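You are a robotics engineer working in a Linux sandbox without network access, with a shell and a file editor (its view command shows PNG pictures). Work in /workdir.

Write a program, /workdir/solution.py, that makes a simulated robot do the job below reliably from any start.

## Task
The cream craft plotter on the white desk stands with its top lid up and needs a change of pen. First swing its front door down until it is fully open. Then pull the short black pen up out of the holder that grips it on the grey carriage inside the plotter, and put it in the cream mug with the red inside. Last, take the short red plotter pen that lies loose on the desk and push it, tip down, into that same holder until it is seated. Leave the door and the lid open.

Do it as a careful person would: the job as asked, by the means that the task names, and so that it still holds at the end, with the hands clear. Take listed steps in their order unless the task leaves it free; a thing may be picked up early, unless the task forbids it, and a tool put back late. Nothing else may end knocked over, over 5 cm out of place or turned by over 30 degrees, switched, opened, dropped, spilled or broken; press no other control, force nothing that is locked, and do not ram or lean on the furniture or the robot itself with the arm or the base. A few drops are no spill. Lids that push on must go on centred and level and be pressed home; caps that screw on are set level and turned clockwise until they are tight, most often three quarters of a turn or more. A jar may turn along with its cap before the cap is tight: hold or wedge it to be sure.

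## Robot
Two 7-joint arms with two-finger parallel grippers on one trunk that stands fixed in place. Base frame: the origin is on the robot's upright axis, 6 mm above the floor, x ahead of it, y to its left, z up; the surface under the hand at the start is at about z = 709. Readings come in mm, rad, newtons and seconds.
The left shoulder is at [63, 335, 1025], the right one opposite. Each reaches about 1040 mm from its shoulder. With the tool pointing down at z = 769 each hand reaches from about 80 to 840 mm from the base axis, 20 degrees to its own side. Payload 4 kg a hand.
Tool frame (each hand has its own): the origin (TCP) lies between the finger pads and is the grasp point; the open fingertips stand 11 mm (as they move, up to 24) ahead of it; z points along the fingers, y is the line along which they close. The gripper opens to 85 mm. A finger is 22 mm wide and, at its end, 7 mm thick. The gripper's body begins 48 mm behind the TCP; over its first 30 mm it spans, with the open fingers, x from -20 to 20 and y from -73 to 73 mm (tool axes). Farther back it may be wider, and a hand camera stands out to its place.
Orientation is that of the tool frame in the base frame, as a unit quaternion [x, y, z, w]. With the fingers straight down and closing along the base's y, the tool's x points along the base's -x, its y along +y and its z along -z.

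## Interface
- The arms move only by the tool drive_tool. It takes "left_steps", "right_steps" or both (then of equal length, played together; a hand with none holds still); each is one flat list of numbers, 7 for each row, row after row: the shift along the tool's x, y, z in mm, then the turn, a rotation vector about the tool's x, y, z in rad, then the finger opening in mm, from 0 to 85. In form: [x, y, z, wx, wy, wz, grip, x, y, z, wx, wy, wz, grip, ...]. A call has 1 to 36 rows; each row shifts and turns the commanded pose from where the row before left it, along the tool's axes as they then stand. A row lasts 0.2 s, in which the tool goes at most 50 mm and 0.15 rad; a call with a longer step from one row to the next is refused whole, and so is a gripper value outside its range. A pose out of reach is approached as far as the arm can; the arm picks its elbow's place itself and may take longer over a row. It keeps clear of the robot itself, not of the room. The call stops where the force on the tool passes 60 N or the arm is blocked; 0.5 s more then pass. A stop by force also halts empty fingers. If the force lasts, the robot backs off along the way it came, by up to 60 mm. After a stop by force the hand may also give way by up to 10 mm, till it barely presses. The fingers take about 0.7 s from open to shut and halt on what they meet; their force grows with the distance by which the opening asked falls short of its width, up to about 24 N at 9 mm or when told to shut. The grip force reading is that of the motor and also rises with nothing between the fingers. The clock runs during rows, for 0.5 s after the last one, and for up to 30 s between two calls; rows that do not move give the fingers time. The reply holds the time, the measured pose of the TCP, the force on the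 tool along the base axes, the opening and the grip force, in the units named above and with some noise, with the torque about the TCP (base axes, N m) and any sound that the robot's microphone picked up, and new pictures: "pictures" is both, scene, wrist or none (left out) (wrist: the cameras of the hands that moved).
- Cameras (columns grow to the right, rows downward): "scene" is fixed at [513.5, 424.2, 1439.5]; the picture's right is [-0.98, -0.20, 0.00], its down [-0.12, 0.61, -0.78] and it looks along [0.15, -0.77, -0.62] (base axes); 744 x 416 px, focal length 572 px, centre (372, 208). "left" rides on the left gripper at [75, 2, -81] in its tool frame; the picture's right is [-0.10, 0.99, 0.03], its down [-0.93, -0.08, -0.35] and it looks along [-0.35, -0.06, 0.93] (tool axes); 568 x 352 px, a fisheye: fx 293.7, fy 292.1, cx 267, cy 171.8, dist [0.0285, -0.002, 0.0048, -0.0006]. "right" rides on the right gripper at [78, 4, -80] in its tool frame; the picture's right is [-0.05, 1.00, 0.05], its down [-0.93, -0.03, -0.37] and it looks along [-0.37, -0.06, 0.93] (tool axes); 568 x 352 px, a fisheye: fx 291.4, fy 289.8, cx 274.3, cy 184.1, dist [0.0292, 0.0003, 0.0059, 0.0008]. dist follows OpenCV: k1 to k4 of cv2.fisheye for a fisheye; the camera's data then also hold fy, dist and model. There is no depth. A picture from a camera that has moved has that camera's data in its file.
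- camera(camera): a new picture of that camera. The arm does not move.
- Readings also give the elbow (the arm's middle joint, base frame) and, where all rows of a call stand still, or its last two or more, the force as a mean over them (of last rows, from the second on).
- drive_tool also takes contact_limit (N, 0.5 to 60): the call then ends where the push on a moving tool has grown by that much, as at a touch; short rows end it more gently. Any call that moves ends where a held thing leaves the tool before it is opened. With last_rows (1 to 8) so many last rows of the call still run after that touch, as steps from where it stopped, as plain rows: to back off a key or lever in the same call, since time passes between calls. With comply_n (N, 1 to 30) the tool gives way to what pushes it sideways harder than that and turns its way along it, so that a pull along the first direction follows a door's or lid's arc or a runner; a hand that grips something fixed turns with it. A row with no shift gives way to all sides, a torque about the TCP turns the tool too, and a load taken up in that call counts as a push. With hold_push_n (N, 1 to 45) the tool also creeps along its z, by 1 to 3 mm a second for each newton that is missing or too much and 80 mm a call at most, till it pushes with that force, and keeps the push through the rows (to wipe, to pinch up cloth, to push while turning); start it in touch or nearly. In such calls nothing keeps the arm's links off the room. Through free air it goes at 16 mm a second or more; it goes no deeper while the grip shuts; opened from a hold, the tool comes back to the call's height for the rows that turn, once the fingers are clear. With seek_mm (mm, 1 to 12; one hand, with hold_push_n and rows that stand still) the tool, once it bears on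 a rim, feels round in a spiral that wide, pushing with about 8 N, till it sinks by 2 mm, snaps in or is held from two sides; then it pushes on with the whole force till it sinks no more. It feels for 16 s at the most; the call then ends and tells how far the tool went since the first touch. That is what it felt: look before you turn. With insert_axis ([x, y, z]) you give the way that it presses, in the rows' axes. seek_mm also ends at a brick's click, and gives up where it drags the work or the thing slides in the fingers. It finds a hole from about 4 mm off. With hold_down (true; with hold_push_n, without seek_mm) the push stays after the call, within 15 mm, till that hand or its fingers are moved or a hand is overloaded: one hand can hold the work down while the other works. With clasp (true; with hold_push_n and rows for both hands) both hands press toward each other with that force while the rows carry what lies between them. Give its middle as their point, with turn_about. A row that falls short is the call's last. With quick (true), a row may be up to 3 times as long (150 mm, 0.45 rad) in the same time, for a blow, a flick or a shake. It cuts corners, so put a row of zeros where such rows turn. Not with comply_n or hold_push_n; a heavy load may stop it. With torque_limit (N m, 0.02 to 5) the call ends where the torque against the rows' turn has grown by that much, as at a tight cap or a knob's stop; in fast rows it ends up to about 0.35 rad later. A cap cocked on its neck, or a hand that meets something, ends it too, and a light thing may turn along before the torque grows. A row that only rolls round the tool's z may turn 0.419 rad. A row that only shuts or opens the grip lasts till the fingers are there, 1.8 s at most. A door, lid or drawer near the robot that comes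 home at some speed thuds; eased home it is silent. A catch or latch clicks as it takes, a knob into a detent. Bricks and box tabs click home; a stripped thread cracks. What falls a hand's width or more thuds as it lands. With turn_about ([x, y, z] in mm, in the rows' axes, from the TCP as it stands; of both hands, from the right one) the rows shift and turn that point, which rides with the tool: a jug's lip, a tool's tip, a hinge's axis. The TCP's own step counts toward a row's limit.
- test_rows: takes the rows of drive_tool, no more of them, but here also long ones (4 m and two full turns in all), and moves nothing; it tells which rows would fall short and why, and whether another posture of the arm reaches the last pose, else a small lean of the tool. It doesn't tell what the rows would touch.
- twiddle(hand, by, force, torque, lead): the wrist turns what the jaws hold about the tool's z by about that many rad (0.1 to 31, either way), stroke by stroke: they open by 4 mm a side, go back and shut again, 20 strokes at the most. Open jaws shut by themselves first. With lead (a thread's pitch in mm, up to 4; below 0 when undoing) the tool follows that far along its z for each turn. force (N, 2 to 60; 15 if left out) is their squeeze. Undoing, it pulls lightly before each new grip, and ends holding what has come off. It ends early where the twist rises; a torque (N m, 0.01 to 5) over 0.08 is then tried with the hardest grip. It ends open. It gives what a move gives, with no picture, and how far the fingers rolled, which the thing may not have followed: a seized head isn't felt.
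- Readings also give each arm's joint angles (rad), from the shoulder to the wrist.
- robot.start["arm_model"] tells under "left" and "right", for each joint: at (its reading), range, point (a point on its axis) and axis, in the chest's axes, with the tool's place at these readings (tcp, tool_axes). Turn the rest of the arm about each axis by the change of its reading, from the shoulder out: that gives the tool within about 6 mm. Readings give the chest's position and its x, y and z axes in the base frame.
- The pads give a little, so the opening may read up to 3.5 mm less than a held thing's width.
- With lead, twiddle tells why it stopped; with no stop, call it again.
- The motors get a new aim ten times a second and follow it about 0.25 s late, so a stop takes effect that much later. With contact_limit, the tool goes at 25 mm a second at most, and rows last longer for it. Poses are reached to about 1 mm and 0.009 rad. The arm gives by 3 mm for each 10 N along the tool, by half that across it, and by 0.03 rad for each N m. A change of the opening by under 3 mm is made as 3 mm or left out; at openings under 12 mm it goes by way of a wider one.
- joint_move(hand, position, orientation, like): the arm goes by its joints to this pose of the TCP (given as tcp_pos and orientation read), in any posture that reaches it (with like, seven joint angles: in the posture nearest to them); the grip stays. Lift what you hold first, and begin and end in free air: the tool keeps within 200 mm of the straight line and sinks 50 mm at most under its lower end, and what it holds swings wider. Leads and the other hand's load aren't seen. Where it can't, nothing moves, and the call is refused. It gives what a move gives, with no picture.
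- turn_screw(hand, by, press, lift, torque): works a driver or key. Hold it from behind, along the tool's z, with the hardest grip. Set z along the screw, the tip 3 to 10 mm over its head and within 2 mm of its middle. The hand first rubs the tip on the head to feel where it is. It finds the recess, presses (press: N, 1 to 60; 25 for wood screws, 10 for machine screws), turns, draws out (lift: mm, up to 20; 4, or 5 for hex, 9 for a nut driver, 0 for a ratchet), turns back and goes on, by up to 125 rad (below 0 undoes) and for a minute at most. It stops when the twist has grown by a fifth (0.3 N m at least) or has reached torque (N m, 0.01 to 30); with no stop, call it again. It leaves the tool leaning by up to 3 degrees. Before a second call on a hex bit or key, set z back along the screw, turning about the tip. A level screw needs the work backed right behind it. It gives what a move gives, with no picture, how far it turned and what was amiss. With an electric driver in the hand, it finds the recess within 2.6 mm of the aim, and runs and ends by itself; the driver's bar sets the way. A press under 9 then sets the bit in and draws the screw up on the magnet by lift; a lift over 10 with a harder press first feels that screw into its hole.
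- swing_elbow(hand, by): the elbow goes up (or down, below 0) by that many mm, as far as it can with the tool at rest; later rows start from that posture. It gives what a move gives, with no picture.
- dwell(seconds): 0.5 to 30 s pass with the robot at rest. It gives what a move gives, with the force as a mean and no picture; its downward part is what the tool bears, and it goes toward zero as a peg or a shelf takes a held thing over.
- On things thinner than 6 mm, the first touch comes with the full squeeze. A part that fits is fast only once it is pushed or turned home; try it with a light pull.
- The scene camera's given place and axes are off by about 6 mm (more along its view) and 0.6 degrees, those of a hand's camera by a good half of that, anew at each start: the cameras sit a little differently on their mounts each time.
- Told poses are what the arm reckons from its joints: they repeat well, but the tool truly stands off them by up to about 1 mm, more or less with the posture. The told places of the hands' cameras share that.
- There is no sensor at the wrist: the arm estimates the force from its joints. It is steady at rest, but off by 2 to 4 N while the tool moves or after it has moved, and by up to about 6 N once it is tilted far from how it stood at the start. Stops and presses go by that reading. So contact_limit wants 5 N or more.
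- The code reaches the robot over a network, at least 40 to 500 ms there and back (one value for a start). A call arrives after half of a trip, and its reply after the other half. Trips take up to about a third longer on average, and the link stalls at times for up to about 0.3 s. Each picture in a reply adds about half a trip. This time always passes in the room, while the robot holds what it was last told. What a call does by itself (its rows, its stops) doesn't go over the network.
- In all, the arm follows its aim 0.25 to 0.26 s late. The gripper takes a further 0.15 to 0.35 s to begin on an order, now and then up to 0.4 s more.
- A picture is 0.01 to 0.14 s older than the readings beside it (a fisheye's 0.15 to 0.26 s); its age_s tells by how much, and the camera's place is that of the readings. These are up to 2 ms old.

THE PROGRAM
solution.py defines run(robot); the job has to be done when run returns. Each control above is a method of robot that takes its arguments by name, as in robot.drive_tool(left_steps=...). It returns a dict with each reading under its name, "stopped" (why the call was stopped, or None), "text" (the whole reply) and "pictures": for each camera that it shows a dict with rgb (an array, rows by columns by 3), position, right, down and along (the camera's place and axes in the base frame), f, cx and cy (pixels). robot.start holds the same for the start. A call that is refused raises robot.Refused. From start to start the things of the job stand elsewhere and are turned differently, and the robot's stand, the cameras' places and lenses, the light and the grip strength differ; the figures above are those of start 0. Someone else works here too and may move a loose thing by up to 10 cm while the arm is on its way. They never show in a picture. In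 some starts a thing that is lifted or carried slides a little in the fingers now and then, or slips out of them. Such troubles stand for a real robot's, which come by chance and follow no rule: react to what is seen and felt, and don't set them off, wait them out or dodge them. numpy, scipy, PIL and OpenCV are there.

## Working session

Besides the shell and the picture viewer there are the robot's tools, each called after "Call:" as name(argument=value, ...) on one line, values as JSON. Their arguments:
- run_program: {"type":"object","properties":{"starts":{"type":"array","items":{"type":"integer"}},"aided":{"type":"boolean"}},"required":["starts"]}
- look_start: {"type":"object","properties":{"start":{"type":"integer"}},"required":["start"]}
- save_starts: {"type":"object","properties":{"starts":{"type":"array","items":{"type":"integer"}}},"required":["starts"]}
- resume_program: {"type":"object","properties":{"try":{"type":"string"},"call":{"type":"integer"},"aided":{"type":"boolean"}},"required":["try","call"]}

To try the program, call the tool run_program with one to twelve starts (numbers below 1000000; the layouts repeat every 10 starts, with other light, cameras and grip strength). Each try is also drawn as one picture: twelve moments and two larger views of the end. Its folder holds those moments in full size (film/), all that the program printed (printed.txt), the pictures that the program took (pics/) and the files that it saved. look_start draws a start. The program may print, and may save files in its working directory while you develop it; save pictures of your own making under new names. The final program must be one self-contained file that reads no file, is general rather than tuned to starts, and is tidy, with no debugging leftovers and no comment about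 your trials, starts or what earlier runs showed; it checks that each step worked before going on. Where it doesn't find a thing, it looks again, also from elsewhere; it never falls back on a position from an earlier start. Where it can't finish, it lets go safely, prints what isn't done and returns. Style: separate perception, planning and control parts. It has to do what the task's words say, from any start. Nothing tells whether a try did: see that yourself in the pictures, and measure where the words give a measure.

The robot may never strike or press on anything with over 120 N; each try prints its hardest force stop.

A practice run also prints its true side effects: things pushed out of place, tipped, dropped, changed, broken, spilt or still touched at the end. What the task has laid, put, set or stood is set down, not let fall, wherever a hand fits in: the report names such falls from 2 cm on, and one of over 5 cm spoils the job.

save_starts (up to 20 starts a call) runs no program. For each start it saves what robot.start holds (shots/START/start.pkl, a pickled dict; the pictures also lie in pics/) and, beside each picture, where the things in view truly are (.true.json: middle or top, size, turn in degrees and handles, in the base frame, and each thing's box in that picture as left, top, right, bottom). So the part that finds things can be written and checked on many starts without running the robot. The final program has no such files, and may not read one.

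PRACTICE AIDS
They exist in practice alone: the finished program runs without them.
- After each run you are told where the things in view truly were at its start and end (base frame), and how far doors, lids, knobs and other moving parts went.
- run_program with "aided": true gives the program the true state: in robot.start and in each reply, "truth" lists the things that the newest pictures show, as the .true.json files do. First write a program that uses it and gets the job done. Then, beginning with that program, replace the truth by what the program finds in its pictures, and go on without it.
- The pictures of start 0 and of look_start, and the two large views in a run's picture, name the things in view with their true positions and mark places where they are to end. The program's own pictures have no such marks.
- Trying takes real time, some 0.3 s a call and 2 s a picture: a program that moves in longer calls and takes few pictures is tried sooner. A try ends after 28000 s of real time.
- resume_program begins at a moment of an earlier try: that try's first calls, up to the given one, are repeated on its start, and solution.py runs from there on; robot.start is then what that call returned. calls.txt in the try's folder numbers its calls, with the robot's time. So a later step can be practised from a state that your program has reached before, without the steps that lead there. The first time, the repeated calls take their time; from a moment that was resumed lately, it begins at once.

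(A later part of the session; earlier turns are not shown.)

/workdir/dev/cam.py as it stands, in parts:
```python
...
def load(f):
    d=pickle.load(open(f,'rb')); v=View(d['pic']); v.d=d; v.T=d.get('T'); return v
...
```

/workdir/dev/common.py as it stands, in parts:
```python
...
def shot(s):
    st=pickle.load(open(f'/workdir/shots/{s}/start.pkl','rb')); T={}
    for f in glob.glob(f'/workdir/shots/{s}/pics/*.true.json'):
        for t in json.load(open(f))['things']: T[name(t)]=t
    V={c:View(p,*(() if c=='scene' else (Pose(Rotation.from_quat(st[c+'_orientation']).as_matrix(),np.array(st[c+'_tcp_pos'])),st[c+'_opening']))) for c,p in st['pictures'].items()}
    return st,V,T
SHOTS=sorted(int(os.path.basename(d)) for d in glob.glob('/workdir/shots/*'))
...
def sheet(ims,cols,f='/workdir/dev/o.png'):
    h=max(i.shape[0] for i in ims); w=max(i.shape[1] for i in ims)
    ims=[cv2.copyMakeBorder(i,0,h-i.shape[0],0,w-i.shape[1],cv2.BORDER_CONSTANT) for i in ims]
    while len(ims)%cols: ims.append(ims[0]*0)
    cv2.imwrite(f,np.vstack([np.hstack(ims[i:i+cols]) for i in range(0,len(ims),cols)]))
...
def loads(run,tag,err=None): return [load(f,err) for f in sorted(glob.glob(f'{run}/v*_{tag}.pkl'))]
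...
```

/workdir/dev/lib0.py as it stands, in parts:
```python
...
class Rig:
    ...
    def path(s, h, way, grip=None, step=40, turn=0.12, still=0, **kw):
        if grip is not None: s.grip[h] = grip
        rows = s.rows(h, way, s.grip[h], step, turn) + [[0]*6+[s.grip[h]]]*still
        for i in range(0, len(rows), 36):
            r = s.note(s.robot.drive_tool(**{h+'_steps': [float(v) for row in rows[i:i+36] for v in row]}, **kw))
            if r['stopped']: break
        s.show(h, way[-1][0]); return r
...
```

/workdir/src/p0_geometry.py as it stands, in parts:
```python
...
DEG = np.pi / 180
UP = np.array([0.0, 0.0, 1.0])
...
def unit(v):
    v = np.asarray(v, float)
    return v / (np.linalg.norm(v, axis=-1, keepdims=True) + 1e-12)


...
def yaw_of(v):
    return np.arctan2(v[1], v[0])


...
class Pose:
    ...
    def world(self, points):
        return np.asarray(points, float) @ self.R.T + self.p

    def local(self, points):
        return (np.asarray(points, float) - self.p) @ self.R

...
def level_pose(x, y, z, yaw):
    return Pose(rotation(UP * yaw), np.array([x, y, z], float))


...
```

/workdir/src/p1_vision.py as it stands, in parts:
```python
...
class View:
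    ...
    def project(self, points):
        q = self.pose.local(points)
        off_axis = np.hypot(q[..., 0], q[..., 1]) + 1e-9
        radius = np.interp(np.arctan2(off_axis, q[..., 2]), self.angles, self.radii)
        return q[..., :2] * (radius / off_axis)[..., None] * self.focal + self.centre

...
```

```bash
cd /workdir && ls runs && ls runs/007_start0 && cat dev/collect.py dev/door1.py dev/cam.py dev/mont.py && python3 - <<'E'
import pickle
d=pickle.load(open('/workdir/runs/007_start0/'+sorted(__import__('os').listdir('/workdir/runs/007_start0'))[-1],'rb'))
for k,v in d['T'].items(): print(k,v)
E
```

```text
002_start1
003_start3
004_start3
005_start3
007_start0
007_start1
007_start2
007_start4
007_start5
007_start6
007_start7
007_start8
008_start8
calls.txt
film
film.png
pics
printed.txt
solution.py
start.pkl
v003_survey.pkl
v005_survey.pkl
v007_survey.pkl
v009_survey.pkl
v011_survey.pkl
v013_plotter.pkl
v018_open.pkl
v020_pen.pkl
v022_pen.pkl
v024_pen.pkl
v026_pen.pkl
v029_mug.pkl
v031_mug.pkl
v033_red.pkl
v035_red.pkl
def run(robot):
    rig = Rig(robot); L, Rh = rig.hands; _note(robot.start); st = robot.start
    mat = find_mat([View(st['pictures']['scene'])] + [View(st['pictures'][h.name], h.pose, h.opening) for h in rig.hands])
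    yaw = mat.params[3]; T = TRUTH
    def see(h, tag, target, dyaw, dip, roll, dist):
        P = h.arm.looking(aim(yaw + dyaw*DEG, dip*DEG, roll*DEG), np.array(target, float), dist)
        d = np.linalg.norm(P.world([0, 0, -h.arm.hand_length]) - h.arm.shoulder)
        if d > h.arm.span - 8: print('skip', tag, d); return
        h.move(P); TAG[0] = tag; h.look(); print(tag, 'reach %.0f' % d, 'err', h.pose.p - P.p, rotation_vector(P.R.T @ h.pose.R)/DEG)
    Rh.move(Pose(Rh.pose.R, np.array([300, -520, 1130.])))
    for v in [((0,0,0),0,75,170,340), ((0,0,0),0,75,90,380), ((20,0,0),0,62,0,340), ((130,-20,40),10,40,0,400), ((130,-20,50),-15,18,0,370)]:
        see(L, 'survey', mat.frame.world(v[0]), *v[1:])
    D = T['plotter front door']; a = -unit(D['axis']); n = np.cross(a, UP); P = np.array(D['pivot']); top = 2*(D['centre'][2]-P[2]); yaw = yaw_of(n)
    see(L, 'plotter', P + 50*n + 90*UP, 0, 25, 0, 300)
    R = aim(yaw - 8*DEG, 50*DEG); c = [-11, 0, 24]; L.grip = 0
    L.move(placing(R, c, P + 30*n + (top+40)*UP))
    L.move(placing(R, c, P + 30*n + (top-20)*UP), *[placing(R, c, P + (top-20)*(UP*np.cos(t) - n*np.sin(t)) + 6*(n*np.cos(t) + UP*np.sin(t))) for t in np.arange(0,76,15)*DEG], speed=40)
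    L.grip = 85; L.move(L.pose.shifted(80*UP))
    see(L, 'open', P + 30*UP, 0, 30, 0, 320)
    pen = np.array(T['plotter pen_up']['centre'])
    for v in [(0,25,0,250), (-30,25,0,190), (-5,10,0,170), (-12,32,0,170)]: see(L, 'pen', pen, *v)
    L.move(L.pose.shifted(80*UP - 100*n))
    mug = np.array(T['heart mug']['centre']); red = np.array(T['plotter pen_flat']['centre'])
    h = L
    if yaw > 25*DEG:
        L.move(Pose(aim(0, 70*DEG), np.array([420, 400, 1100.]))); h = Rh
        yaw -= 30*DEG
    see(h, 'mug', mug + 45*UP, -35, 35, 0, 330); see(h, 'mug', mug + 45*UP, -20, 55, 0, 240)
    see(h, 'red', red, 0, 70, 0, 300)
    if h is Rh: yaw += 30*DEG
    see(h, 'red', red, 90, 105, 0, 260); see(h, 'red', red, 90, 110, 0, 180)
    rows = h.rows([Pose(h.pose.R, h.pose.p + [500, 0, 100])], 200)
    print(robot.test_rows(**{h.name + '_steps': [float(v) for r in rows for v in r]}))
    print(robot.test_rows(**{h.name + '_steps': [0.,0,-10,0,0,0,85]}))
def run(robot):
    Rig.call = _call
    rig = Rig(robot); L, Rh = rig.hands; _note(robot.start); T = TRUTH
    D = T['plotter front door']; a = -unit(D['axis']); n = np.cross(a, UP); P = np.array(D['pivot']); top = 2*(D['centre'][2]-P[2]); yaw = yaw_of(n)
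    R = aim(yaw - 8*DEG, 62*DEG); c = [-11, 0, 24]; L.grip = 0
    L.move(Pose(R, L.pose.p + [100, 0, 0]))
    L.move(placing(R, c, P + 22*n + (top+40)*UP)); L.move(placing(R, c, P + 22*n + (top-20)*UP), speed=60)
    _note(rig.call('camera', camera='left'))
    for i in range(16):
        L.drive(L.rows([L.pose.shifted(-2*n)], 10) + L.still_rows(3)); _note(rig.readings); D = T['plotter front door']
        print(i, '%.1f' % ((L.pose.world(c) - P) @ n), rig.readings['left_mean force'], D['now'], np.array(D['pivot']) - P)
import numpy as np, cv2, pickle
from scipy.spatial.transform import Rotation as Rot
UP=np.array([0,0,1.])
class View:
    def __init__(s,pic):
        s.rgb=pic['rgb']; s.c=np.array(pic['position'],float)
        u,_,vt=np.linalg.svd(np.column_stack([pic['right'],pic['down'],pic['along']])); s.R=u@vt
        s.f=np.array([pic['f'],pic.get('fy',pic['f'])]); s.pp=np.array([pic['cx'],pic['cy']]); s.k=pic.get('dist') if pic.get('model')=='fisheye' else None
    def bend(s,t):
        if s.k is None: return np.tan(t)
        t2=t*t; k=s.k; return t*(1+t2*(k[0]+t2*(k[1]+t2*(k[2]+t2*k[3]))))
    def project(s,X):
        q=(np.asarray(X,float)-s.c)@s.R; r=np.hypot(q[...,0],q[...,1])+1e-9
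        return q[...,:2]*(s.bend(np.minimum(np.arctan2(r,q[...,2]),1.5))/r)[...,None]*s.f+s.pp
    def rays(s,uv):
        q=(np.asarray(uv,float)-s.pp)/s.f; r=np.hypot(q[...,0],q[...,1])+1e-9
        T=np.linspace(0,1.5,1500); t=np.interp(r,s.bend(T),T)
        return np.concatenate([q*(np.sin(t)/r)[...,None],np.cos(t)[...,None]],-1)@s.R.T
    def sample(s,X,im=None):
        uv=s.project(X).astype(np.float32); return cv2.remap(s.rgb if im is None else im,uv[...,0],uv[...,1],cv2.INTER_CUBIC)
def load(f):
    d=pickle.load(open(f,'rb')); v=View(d['pic']); v.d=d; v.T=d.get('T'); return v
def plane(v,o,ex,ey,xr,yr,k=8,grid=10,gamma=0.7):
    x,y=np.meshgrid(np.arange(xr[0],xr[1],1/k),np.arange(yr[1],yr[0],-1/k))
    im=v.sample(o+x[...,None]*ex+y[...,None]*ey)[:,:,::-1]
    im=np.ascontiguousarray((255*(im/255.)**gamma).astype(np.uint8))
    for gx in range(int(np.ceil(xr[0]/grid))*grid,xr[1],grid):
        cv2.putText(im,str(gx),(int((gx-xr[0])*k)-6,12),0,0.4,(255,0,0))
        for gy in range(int(np.ceil(yr[0]/grid))*grid,yr[1],grid):
            cv2.circle(im,(int((gx-xr[0])*k),int((yr[1]-gy)*k)),1,(255,0,0),-1)
            cv2.putText(im,str(gy),(0,int((yr[1]-gy)*k)+4),0,0.4,(255,0,0))
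    return im
import sys,cv2,numpy as np,pickle
# mont.py cols scale files...
cols=int(sys.argv[1]); k=float(sys.argv[2]); ims=[]
for f in sys.argv[3:]:
    crop=None
    if ':' in f: f,crop=f.split(':'); crop=[int(v) for v in crop.split(',')]
    im=pickle.load(open(f,'rb'))['pic']['rgb'][:,:,::-1] if f.endswith('pkl') else cv2.imread(f)
    if crop: im=im[crop[1]:crop[3],crop[0]:crop[2]]
    im=(255*(im/255.)**0.75).astype(np.uint8)
    ims.append(cv2.resize(im,None,fx=k,fy=k,interpolation=cv2.INTER_CUBIC if k>1 else cv2.INTER_AREA))
h=max(i.shape[0] for i in ims); w=max(i.shape[1] for i in ims)
ims=[cv2.copyMakeBorder(i,0,h-i.shape[0],0,w-i.shape[1],cv2.BORDER_CONSTANT) for i in ims]
while len(ims)%cols: ims.append(ims[0]*0)
cv2.imwrite('/workdir/dev/o.png',np.vstack([np.hstack(ims[i:i+cols]) for i in range(0,len(ims),cols)]))
plotter front door {'name': 'plotter front door', 'centre': [793.0, -21.0, 730.0], 'handles': [[749.0, -17.0, 722.0]], 'moves': 'turns', 'axis': [-0.1, -0.99, 0.0], 'pivot': [841.0, -31.0, 728.0], 'now': 88.0, 'shut_open': [0.0, 88.0]}
plotter pen_up {'name': 'plotter pen', 'centre': [889.0, -161.0, 779.0], 'size': [17.0, 17.0, 82.0], 'yaw': -96.0, 'tilt': 0, 'foot_top_z': [738.0, 820.0]}
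heart mug {'name': 'heart mug', 'centre': [592.0, -292.0, 757.0], 'size': [144.0, 98.0, 96.0], 'yaw': 173.0, 'tilt': 0, 'foot_top_z': [709.0, 805.0]}
plotter pen_flat {'name': 'plotter pen', 'centre': [452.0, -326.0, 717.0], 'size': [17.0, 17.0, 82.0], 'yaw': -10.0, 'tilt': 95, 'foot_top_z': [702.0, 731.0]}
pen holder {'name': 'pen holder', 'top': [889.0, -161.0, 738.0], 'size': [12.0, 12.0], 'yaw': -96.0}
headphone cord {'name': 'headphone cord', 'centre': [519.0, -466.0, 720.0], 'corners': [[618.0, -460.0, 731.0], [445.0, -390.0, 717.0], [438.0, -500.0, 733.0], [538.0, -541.0, 711.0]], 'top_z': 738.0}
store flyer {'name': 'store flyer', 'centre': [342.0, -419.0, 709.0], 'corners': [[422.0, -401.0, 709.0], [367.0, -341.0, 709.0], [261.0, -437.0, 709.0], [316.0, -497.0, 709.0]], 'top_z': 710.0, 'own_corners': [[367.0, -341.0, 709.0], [261.0, -437.0, 709.0], [316.0, -497.0, 709.0], [422.0, -401.0, 709.0]], 'lies_open': 1.0}
birthday coupon {'name': 'birthday coupon', 'centre': [365.0, -450.0, 710.0], 'corners': [[424.0, -427.0, 709.0], [370.0, -387.0, 710.0], [306.0, -473.0, 710.0], [360.0, -512.0, 709.0]], 'top_z': 711.0, 'own_corners': [[370.0, -387.0, 710.0], [306.0, -473.0, 710.0], [360.0, -512.0, 709.0], [424.0, -427.0, 709.0]], 'lies_open': 1.0}
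receipt {'name': 'receipt', 'centre': [343.0, -447.0, 710.0], 'corners': [[393.0, -420.0, 709.0], [348.0, -391.0, 710.0], [293.0, -474.0, 710.0], [337.0, -503.0, 709.0]], 'top_z': 710.0, 'own_corners': [[348.0, -391.0, 710.0], [293.0, -474.0, 710.0], [337.0, -503.0, 709.0], [393.0, -420.0, 709.0]], 'lies_open': 1.0}
headphones {'name': 'headphones', 'centre': [525.0, -545.0, 729.0], 'size': [154.0, 97.0, 27.0], 'yaw': 28.0, 'tilt': 175, 'foot_top_z': [709.0, 749.0]}
glasses case flap {'name': 'glasses case flap', 'centre': [368.0, -573.0, 749.0], 'handles': [[375.0, -549.0, 739.0]], 'moves': 'turns', 'axis': [0.96, -0.28, 0.0], 'pivot': [361.0, -598.0, 749.0], 'now': -0.0, 'shut_open': [0.0, 140.0]}
glasses case {'name': 'glasses case', 'centre': [370.0, -567.0, 729.0], 'size': [83.0, 138.0, 41.0], 'yaw': -106.0, 'tilt': 0, 'foot_top_z': [709.0, 750.0]}
envelope {'name': 'envelope', 'centre': [240.0, -576.0, 717.0], 'corners': [[308.0, -524.0, 717.0], [218.0, -493.0, 717.0], [172.0, -629.0, 717.0], [262.0, -660.0, 717.0]], 'top_z': 718.0, 'own_corners': [[218.0, -493.0, 717.0], [172.0, -629.0, 717.0], [262.0, -660.0, 717.0], [308.0, -524.0, 717.0]], 'lies_open': 1.0}
padded mailer {'name': 'padded mailer', 'centre': [236.0, -573.0, 713.0], 'corners': [[311.0, -520.0, 712.0], [210.0, -484.0, 712.0], [160.0, -626.0, 713.0], [261.0, -662.0, 713.0]], 'top_z': 716.0}
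gift tag {'name': 'gift tag', 'centre': [335.0, -646.0, 709.0], 'size': [68.0, 44.0, 0.0], 'yaw': -106.0, 'tilt': 0, 'foot_top_z': [709.0, 709.0]}
candle lid {'name': 'candle lid', 'centre': [558.0, -640.0, 785.0], 'size': [69.0, 69.0, 13.0], 'yaw': -158.0, 'tilt': 0, 'foot_top_z': [779.0, 792.0]}
grid craft mat {'name': 'grid craft mat', 'centre': [688.0, 9.0, 710.0], 'size': [412.0, 276.0, 2.0], 'yaw': -95.0, 'tilt': 0, 'foot_top_z': [709.0, 711.0]}
plotter power key {'name': 'plotter power key', 'centre': [850.0, -224.0, 840.0], 'handles': [[850.0, -224.0, 841.0]], 'moves': 'slides', 'axis': [0.0, 0.0, -1.0], 'now': -0.0, 'shut_open': [0.0, 2.0]}
craft plotter {'name': 'craft plotter', 'centre': [912.0, -43.0, 774.0], 'size': [513.0, 151.0, 130.0], 'yaw': -96.0, 'tilt': 0, 'foot_top_z': [709.0, 839.0]}
tablet cover {'name': 'tablet cover', 'centre': [725.0, 337.0, 719.0], 'handles': [[708.0, 246.0, 720.0]], 'moves': 'turns', 'axis': [-0.98, 0.18, 0.0], 'pivot': [742.0, 431.0, 717.0], 'now': -0.0, 'shut_open': [0.0, 150.0]}
plotter heart key {'name': 'plotter heart key', 'centre': [848.0, -246.0, 840.0], 'handles': [[848.0, -246.0, 841.0]], 'moves': 'slides', 'axis': [0.0, 0.0, -1.0], 'now': -0.0, 'shut_open': [0.0, 2.0]}
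tablet {'name': 'tablet', 'centre': [725.0, 337.0, 713.0], 'size': [191.0, 9.0, 256.0], 'yaw': -100.0, 'tilt': 90, 'foot_top_z': [709.0, 718.0]}
weeding pick {'name': 'weeding pick', 'centre': [946.0, 161.0, 833.0], 'size': [10.0, 10.0, 113.0], 'yaw': -111.0, 'tilt': 27, 'foot_top_z': [779.0, 886.0]}
plotter pen holder {'name': 'plotter pen holder', 'centre': [889.0, -161.0, 764.0], 'moves': 'slides', 'axis': [0.0, 0.0, -1.0], 'now': -0.0, 'shut_open': [0.0, 9.0]}
plotter lid {'name': 'plotter lid', 'centre': [973.0, -39.0, 901.0], 'handles': [[959.0, -187.0, 965.0]], 'moves': 'turns', 'axis': [0.1, 0.99, 0.0], 'pivot': [970.0, -45.0, 835.0], 'now': 92.0, 'shut_open': [0.0, 92.0]}
plotter slider {'name': 'plotter slider', 'centre': [887.0, -184.0, 780.0], 'moves': 'slides', 'axis': [0.99, -0.1, 0.0], 'now': -0.0, 'shut_open': [-33.0, 33.0]}
vinyl scraper card {'name': 'vinyl scraper card', 'centre': [931.0, 182.0, 816.0], 'size': [34.0, 3.0, 81.0], 'yaw': -103.0, 'tilt': 38, 'foot_top_z': [781.0, 851.0]}
plotter star key {'name': 'plotter star key', 'centre': [846.0, -268.0, 840.0], 'handles': [[846.0, -268.0, 841.0]], 'moves': 'slides', 'axis': [0.0, 0.0, -1.0], 'now': -0.0, 'shut_open': [0.0, 2.0]}
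plotter carriage {'name': 'plotter carriage', 'centre': [923.0, -189.0, 784.0], 'moves': 'slides', 'axis': [0.1, 0.99, 0.0], 'now': 0.0, 'shut_open': [0.0, 277.0]}
stone coaster {'name': 'stone coaster', 'centre': [807.0, -390.0, 714.0], 'size': [94.0, 94.0, 11.0], 'yaw': -96.0, 'tilt': 0, 'foot_top_z': [709.0, 720.0]}
sticker book {'name': 'sticker book', 'centre': [886.0, -440.0, 804.0], 'size': [115.0, 8.0, 185.0], 'yaw': -96.0, 'tilt': 0, 'foot_top_z': [712.0, 897.0]}
tablet charger cord {'name': 'tablet charger cord', 'centre': [908.0, -132.0, 501.0], 'corners': [[963.0, -333.0, 696.0], [874.0, 418.0, 711.0], [874.0, 418.0, 711.0], [844.0, -305.0, 711.0]], 'top_z': 715.0}
sea postcard {'name': 'sea postcard', 'centre': [666.0, -514.0, 709.0], 'size': [95.0, 71.0, 1.0], 'yaw': -88.0, 'tilt': 0, 'foot_top_z': [709.0, 709.0]}
mint box {'name': 'mint box', 'centre': [480.0, -592.0, 715.0], 'size': [49.0, 29.0, 11.0], 'yaw': -62.0, 'tilt': 0, 'foot_top_z': [709.0, 720.0]}
note card box {'name': 'note card box', 'centre': [388.0, -505.0, 534.0], 'size': [162.0, 110.0, 33.0], 'yaw': -65.0, 'tilt': 0, 'foot_top_z': [518.0, 551.0]}
```

View /workdir/start0/pics/000_scene.png

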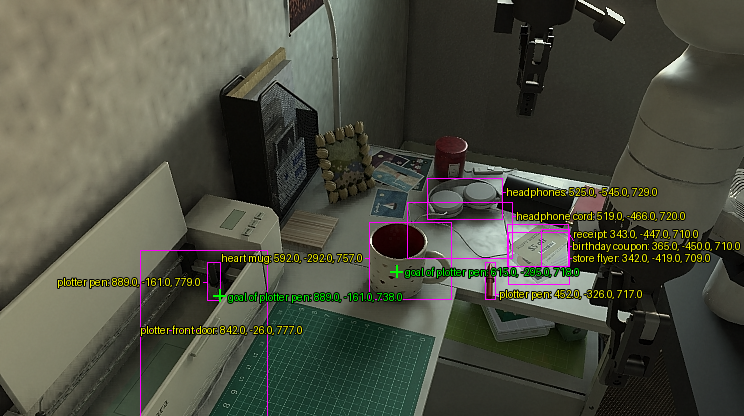

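```bash
cd /workdir && python3 dev/mont.py 3 1.1 runs/007_start0/v007*.pkl runs/007_start0/v009*.pkl runs/007_start0/v011*.pkl runs/007_start0/v013*.pkl runs/007_start0/v018*.pkl runs/007_start0/v020*.pkl runs/007_start0/v022*.pkl runs/007_start0/v024*.pkl runs/007_start0/v026*.pkl
```

```text
(no output)
```

View /workdir/dev/o.png

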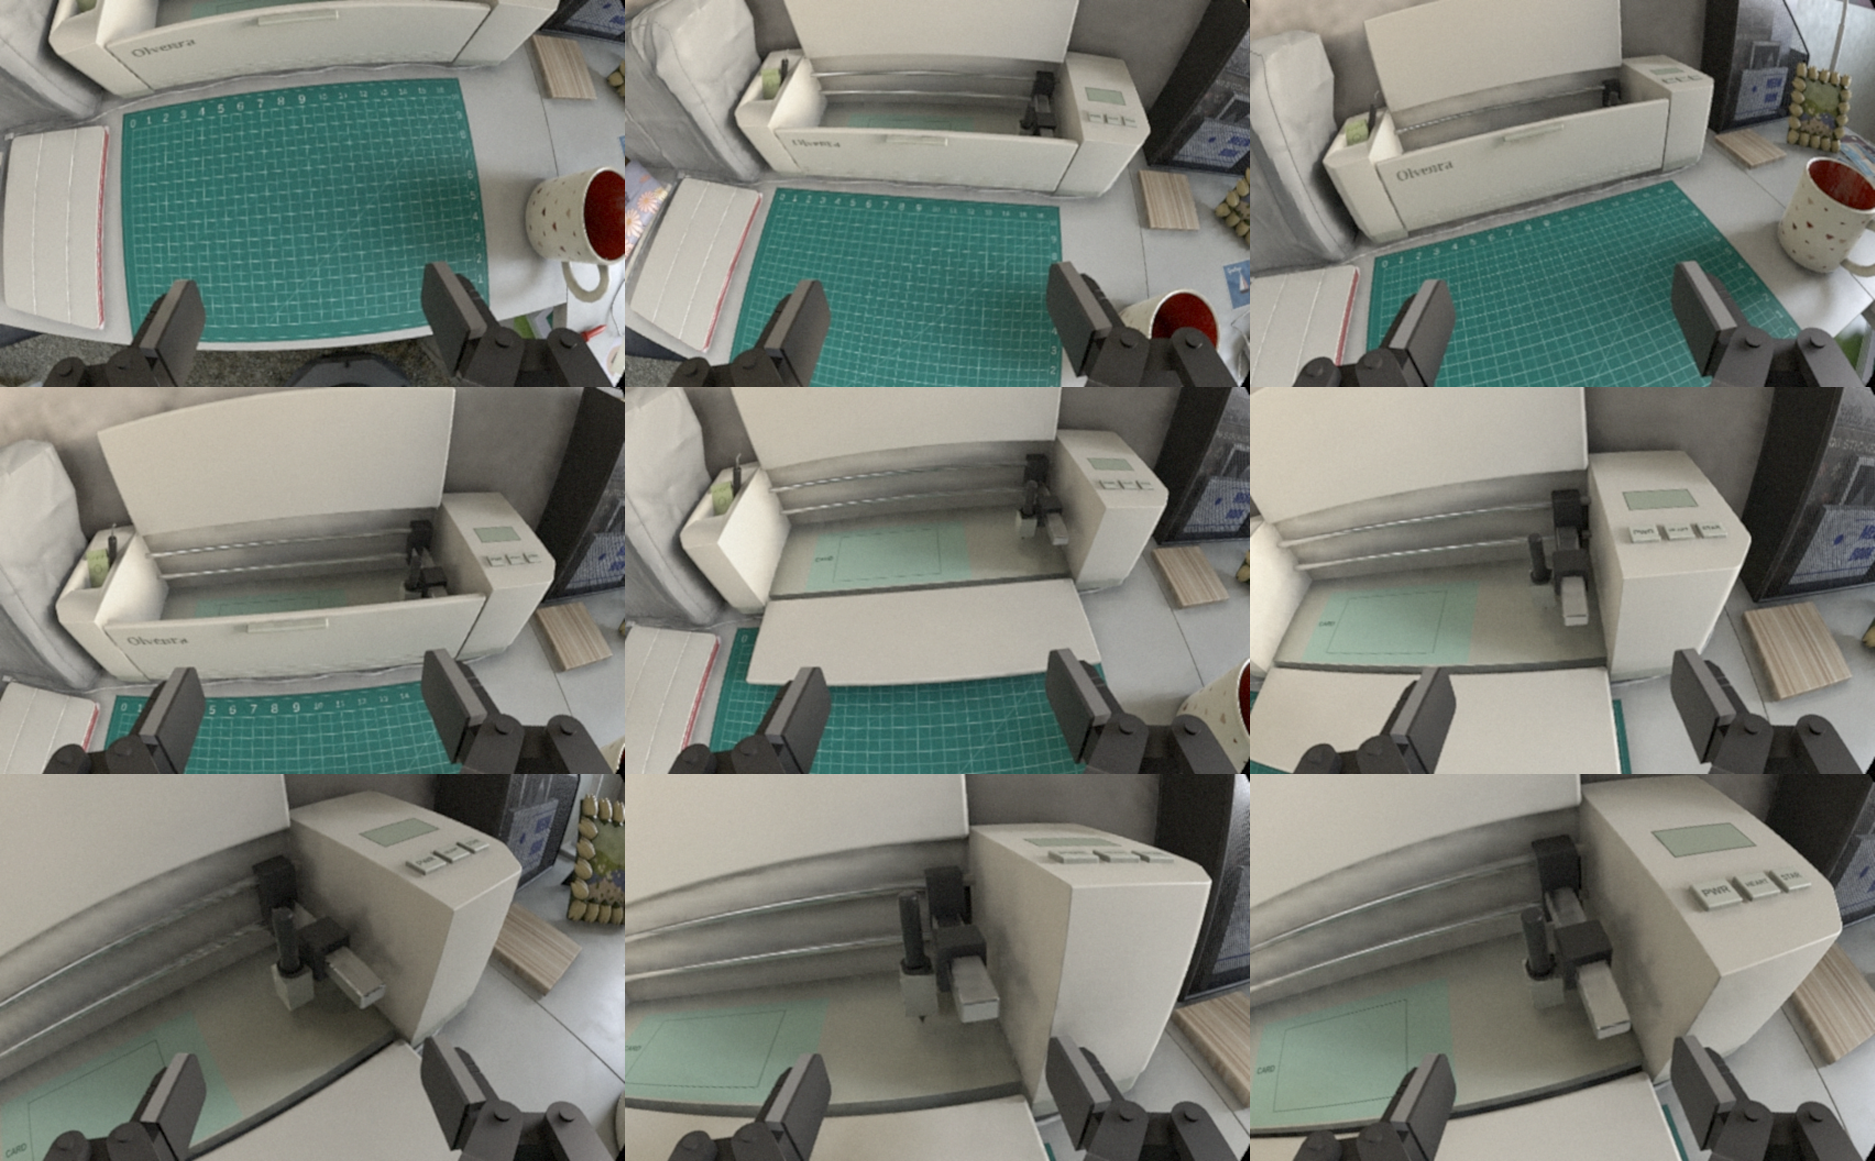

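```bash
cd /workdir && python3 dev/mont.py 3 1.1 $(for s in 1 2 4 5 6 7 8; do ls runs/007_start$s/v*_plotter.pkl; done) $(ls runs/007_start2/v*_open.pkl runs/007_start5/v*_open.pkl)
```

```text
(no output)
```

View /workdir/dev/o.png

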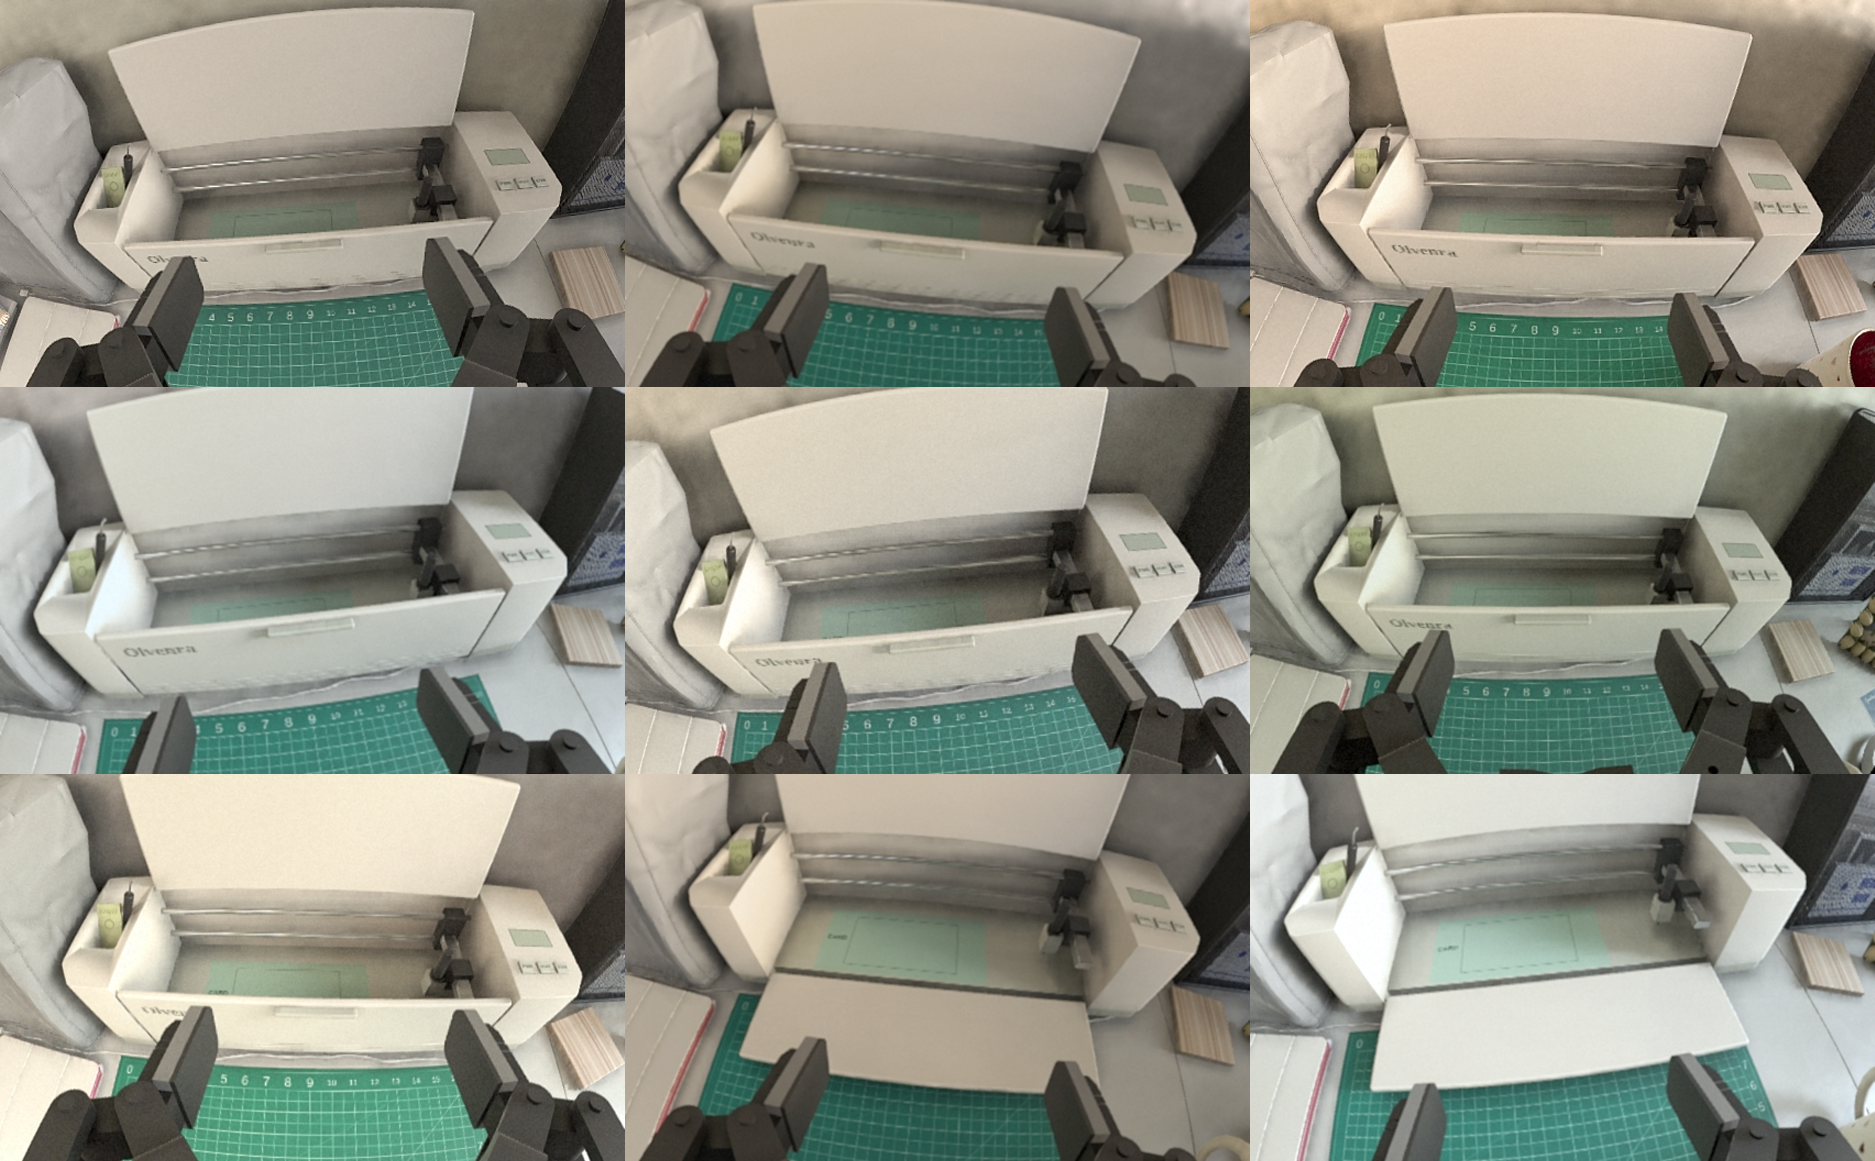

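```bash
cd /workdir && cat > dev/g1.py <<'E'
exec(open('/workdir/dev/common.py').read())
rows=[]
for s in SHOTS:
    st,V,T=shot(s)
    need=['plotter front door','craft plotter','plotter lid','plotter pen_up','plotter slider','grid craft mat']
    if any(k not in T for k in need): continue
    D=T['plotter front door']; C=T['craft plotter']; M=T['grid craft mat']
    yaw=(C['yaw']+90)*DEG
    F=level_pose(*D['centre'][:2],C['foot_top_z'][0],yaw)
    l=lambda k,key='centre':F.local(T[k][key])
    r=[s,*C['size'],*l('craft plotter')[:2],l('plotter front door')[2],l('plotter front door','pivot')[2],l('plotter front door','pivot')[0],*l('plotter lid')[[0,2]],*l('plotter lid','pivot')[[0,2]],*l('plotter pen_up'),T['plotter pen_up']['size'][2],*(l('plotter slider')-l('plotter pen_up')),*M['size'][:2],D['now'],T['plotter lid']['now']]
    rows.append(r)
np.set_printoptions(precision=0,suppress=True,linewidth=220,threshold=99999)
print('s  size3  centre2 doorz hingez hingex lid2 lidpiv2 pen3 len slider3 mat2 doornow lidnow')
for r in rows: print(' '.join('%5.0f'%v for v in r))
E
python3 dev/g1.py
```

```text
s  size3  centre2 doorz hingez hingex lid2 lidpiv2 pen3 len slider3 mat2 doornow lidnow
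```

```bash
cd /workdir && sed -i 's/^for s in SHOTS:/for run in runs("007_*"):\n    s=int(run[-1]); T=loads(run,"plotter")[0].T/; /st,V,T=shot(s)/d' dev/g1.py && python3 dev/g1.py; python3 - <<'E'
import pickle
L=pickle.load(open('/workdir/dev/layouts.pkl','rb')); print(type(L), len(L))
exec(open('/workdir/dev/common.py').read())
for s in SHOTS:
    st,V,T=shot(s)
    D=T.get('plotter front door'); print(s, D and D['now'], end='; ')
print(list(T))
E
```

```text
s  size3  centre2 doorz hingez hingex lid2 lidpiv2 pen3 len slider3 mat2 doornow lidnow
    0   513   151   130    71   -10    68    19    -0   132   192   129   126    61  -129    70    82     0   -23     1   412   276     0    92
    1   497   146   126    69   -10    65    18    -1   127   185   126   122    58  -125    67    79     1   -23     2   398   275     0    92
    2   524   154   133    73   -10    69    19    -1   134   196   132   129    62  -132    71    84    -0   -23     2   412   288     0    92
    4   510   150   129    72   -11    68    19     0   131   191   130   126    61  -129    70    82     0   -24     2   394   273     0    92
    5   516   152   131    72   -11    68    19     0   132   193   131   127    61  -131    70    83    -0   -24     2   415   269     0    92
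    6   510   150   129    72   -10    67    19     0   131   190   129   125    61  -128    69    82     0   -23     2   426   279     0    92
    7   510   150   129    70    -9    67    19    -1   131   190   128   125    61  -128    69    81    -0   -23     2   408   275     0    92
    8   506   149   128    71   -11    67    19     0   130   189   128   124    61  -128    69    81    -1   -23     2   407   276     0    92
<class 'dict'> 10
0 0.0; 1 0.0; 2 0.0; 3 0.0; 4 0.0; 5 0.0; 6 0.0; 7 0.0; 8 0.0; 9 0.0; 10 0.0; 11 0.0; 12 0.0; 13 0.0; 14 0.0; 15 0.0; 16 0.0; 17 0.0; 18 0.0; 19 0.0; 20 0.0; 21 0.0; 22 0.0; 23 0.0; 24 0.0; 25 0.0; 26 0.0; 27 0.0; 28 0.0; 29 0.0; 999990 0.0; 999991 0.0; 999992 0.0; 999993 0.0; 999994 0.0; 999995 0.0; 999996 0.0; 999997 0.0; 999998 0.0; 999999 0.0; ['plotter front door', 'plotter pen_up', 'heart mug', 'plotter pen_flat', 'pen holder', 'store flyer', 'grid craft mat', 'headphone cord', 'birthday coupon', 'receipt', 'headphones', 'glasses case flap', 'tablet cover', 'headphone jack plug', 'tablet']
```

```bash
cd /workdir && cat >> dev/common.py <<'E'
CAL=pickle.load(open('/workdir/dev/cal.pkl','rb'))
def cal_of(run):
    for k,v in CAL.items():
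        if os.path.basename(k)==os.path.basename(run): return v
def plane(v,o,ex,ey,xr,yr,k=6,grid=10,gamma=0.7):
    x,y=np.meshgrid(np.arange(xr[0],xr[1],1/k),np.arange(yr[1],yr[0],-1/k))
    uv=v.project(o+x[...,None]*ex+y[...,None]*ey).astype(np.float32)
    im=cv2.remap(v.d['pic']['rgb'],uv,None,cv2.INTER_CUBIC)[:,:,::-1]
    im=np.ascontiguousarray((255*(im/255.)**gamma).astype(np.uint8))
    for gx in range(int(np.ceil(xr[0]/grid))*grid,xr[1],grid):
        cv2.putText(im,str(gx),(int((gx-xr[0])*k)-6,12),0,0.4,(255,0,0))
        for gy in range(int(np.ceil(yr[0]/grid))*grid,yr[1],grid):
            cv2.circle(im,(int((gx-xr[0])*k),int((yr[1]-gy)*k)),1,(255,0,0),-1)
            cv2.putText(im,str(gy),(0,int((yr[1]-gy)*k)+4),0,0.4,(255,0,0))
    return im
def true_frame(run):
    T=loads(run,'plotter')[0].T; D=T['plotter front door']; C=T['craft plotter']
    return level_pose(*D['centre'][:2],C['foot_top_z'][0],yaw_of(np.cross(-unit(D['axis']),UP))), C['size'][0]/510
E
cat > dev/g2.py <<'E'
exec(open('/workdir/dev/common.py').read())
run='/workdir/runs/007_start4'; err=cal_of(run)[1]; F,s=true_frame(run); X,Y,Z=F.R.T
P=loads(run,'plotter',err)[0]; S=loads(run,'survey',err); O=loads(run,'open',err)[0]; N=loads(run,'pen',err)
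ims=[plane(v,F.world([-4,0,0]),-Y,Z,(130,280),(0,150),4) for v in (P,S[-1],N[2])]
ims+=[plane(v,F.world([0,-176,0]),-X,Z,(-140,10),(0,150),4) for v in (N[1],O)]
ims+=[plane(P,F.world([-4,0,0]),-Y,Z,(-75,75),(0,150),4)]
sheet(ims,3)
E
python3 dev/g2.py
```

```text
(no output)
```

View /workdir/dev/o.png

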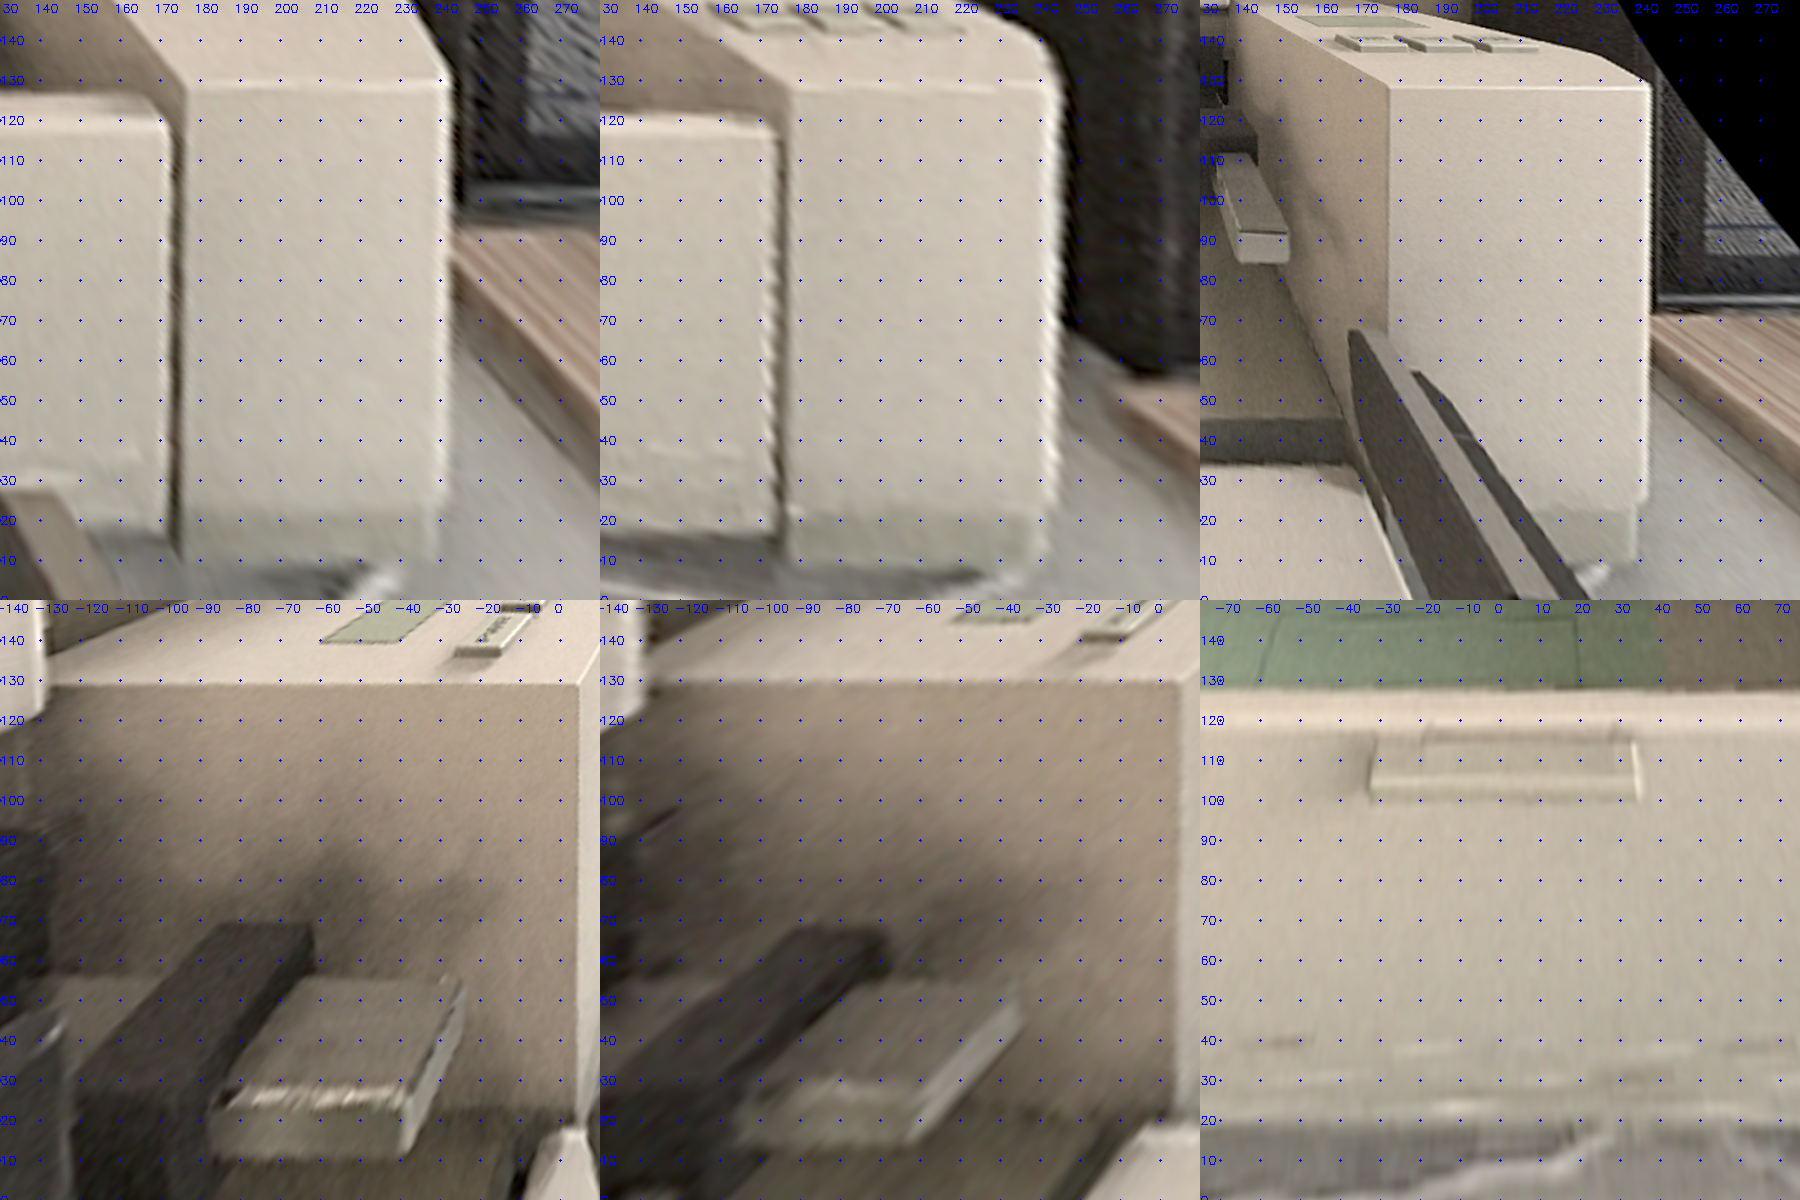

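```bash
cd /workdir && cat > dev/g2.py <<'E'
exec(open('/workdir/dev/common.py').read())
run='/workdir/runs/007_start4'; err=cal_of(run)[1]; F,s=true_frame(run); X,Y,Z=F.R.T
P=loads(run,'plotter',err)[0]; S=loads(run,'survey',err); O=loads(run,'open',err)[0]; N=loads(run,'pen',err)
ims=[plane(v,F.world([-4,0,0]),-Y,Z,(-280,-130),(0,150),4) for v in (P,)]
ims+=[plane(S[-2],F.world([0,0,129]),-Y,X,(-280,-130),(-10,140),4)]
pen=np.array(N[0].T['plotter pen_up']['centre']); pen[2]=F.p[2]
ims+=[plane(N[2],pen,-Y,Z,(-40,60),(20,120),6)]
ims+=[plane(N[2],pen-12*X,-Y,Z,(-40,60),(20,120),6)]
ims+=[plane(N[3],pen-12*X,-Y,Z,(-40,60),(20,120),6)]
ims+=[plane(N[1],pen-12*Y,-X,Z,(-40,60),(20,120),6)]
sheet(ims,3)
E
python3 dev/g2.py
```

```text
(no output)
```

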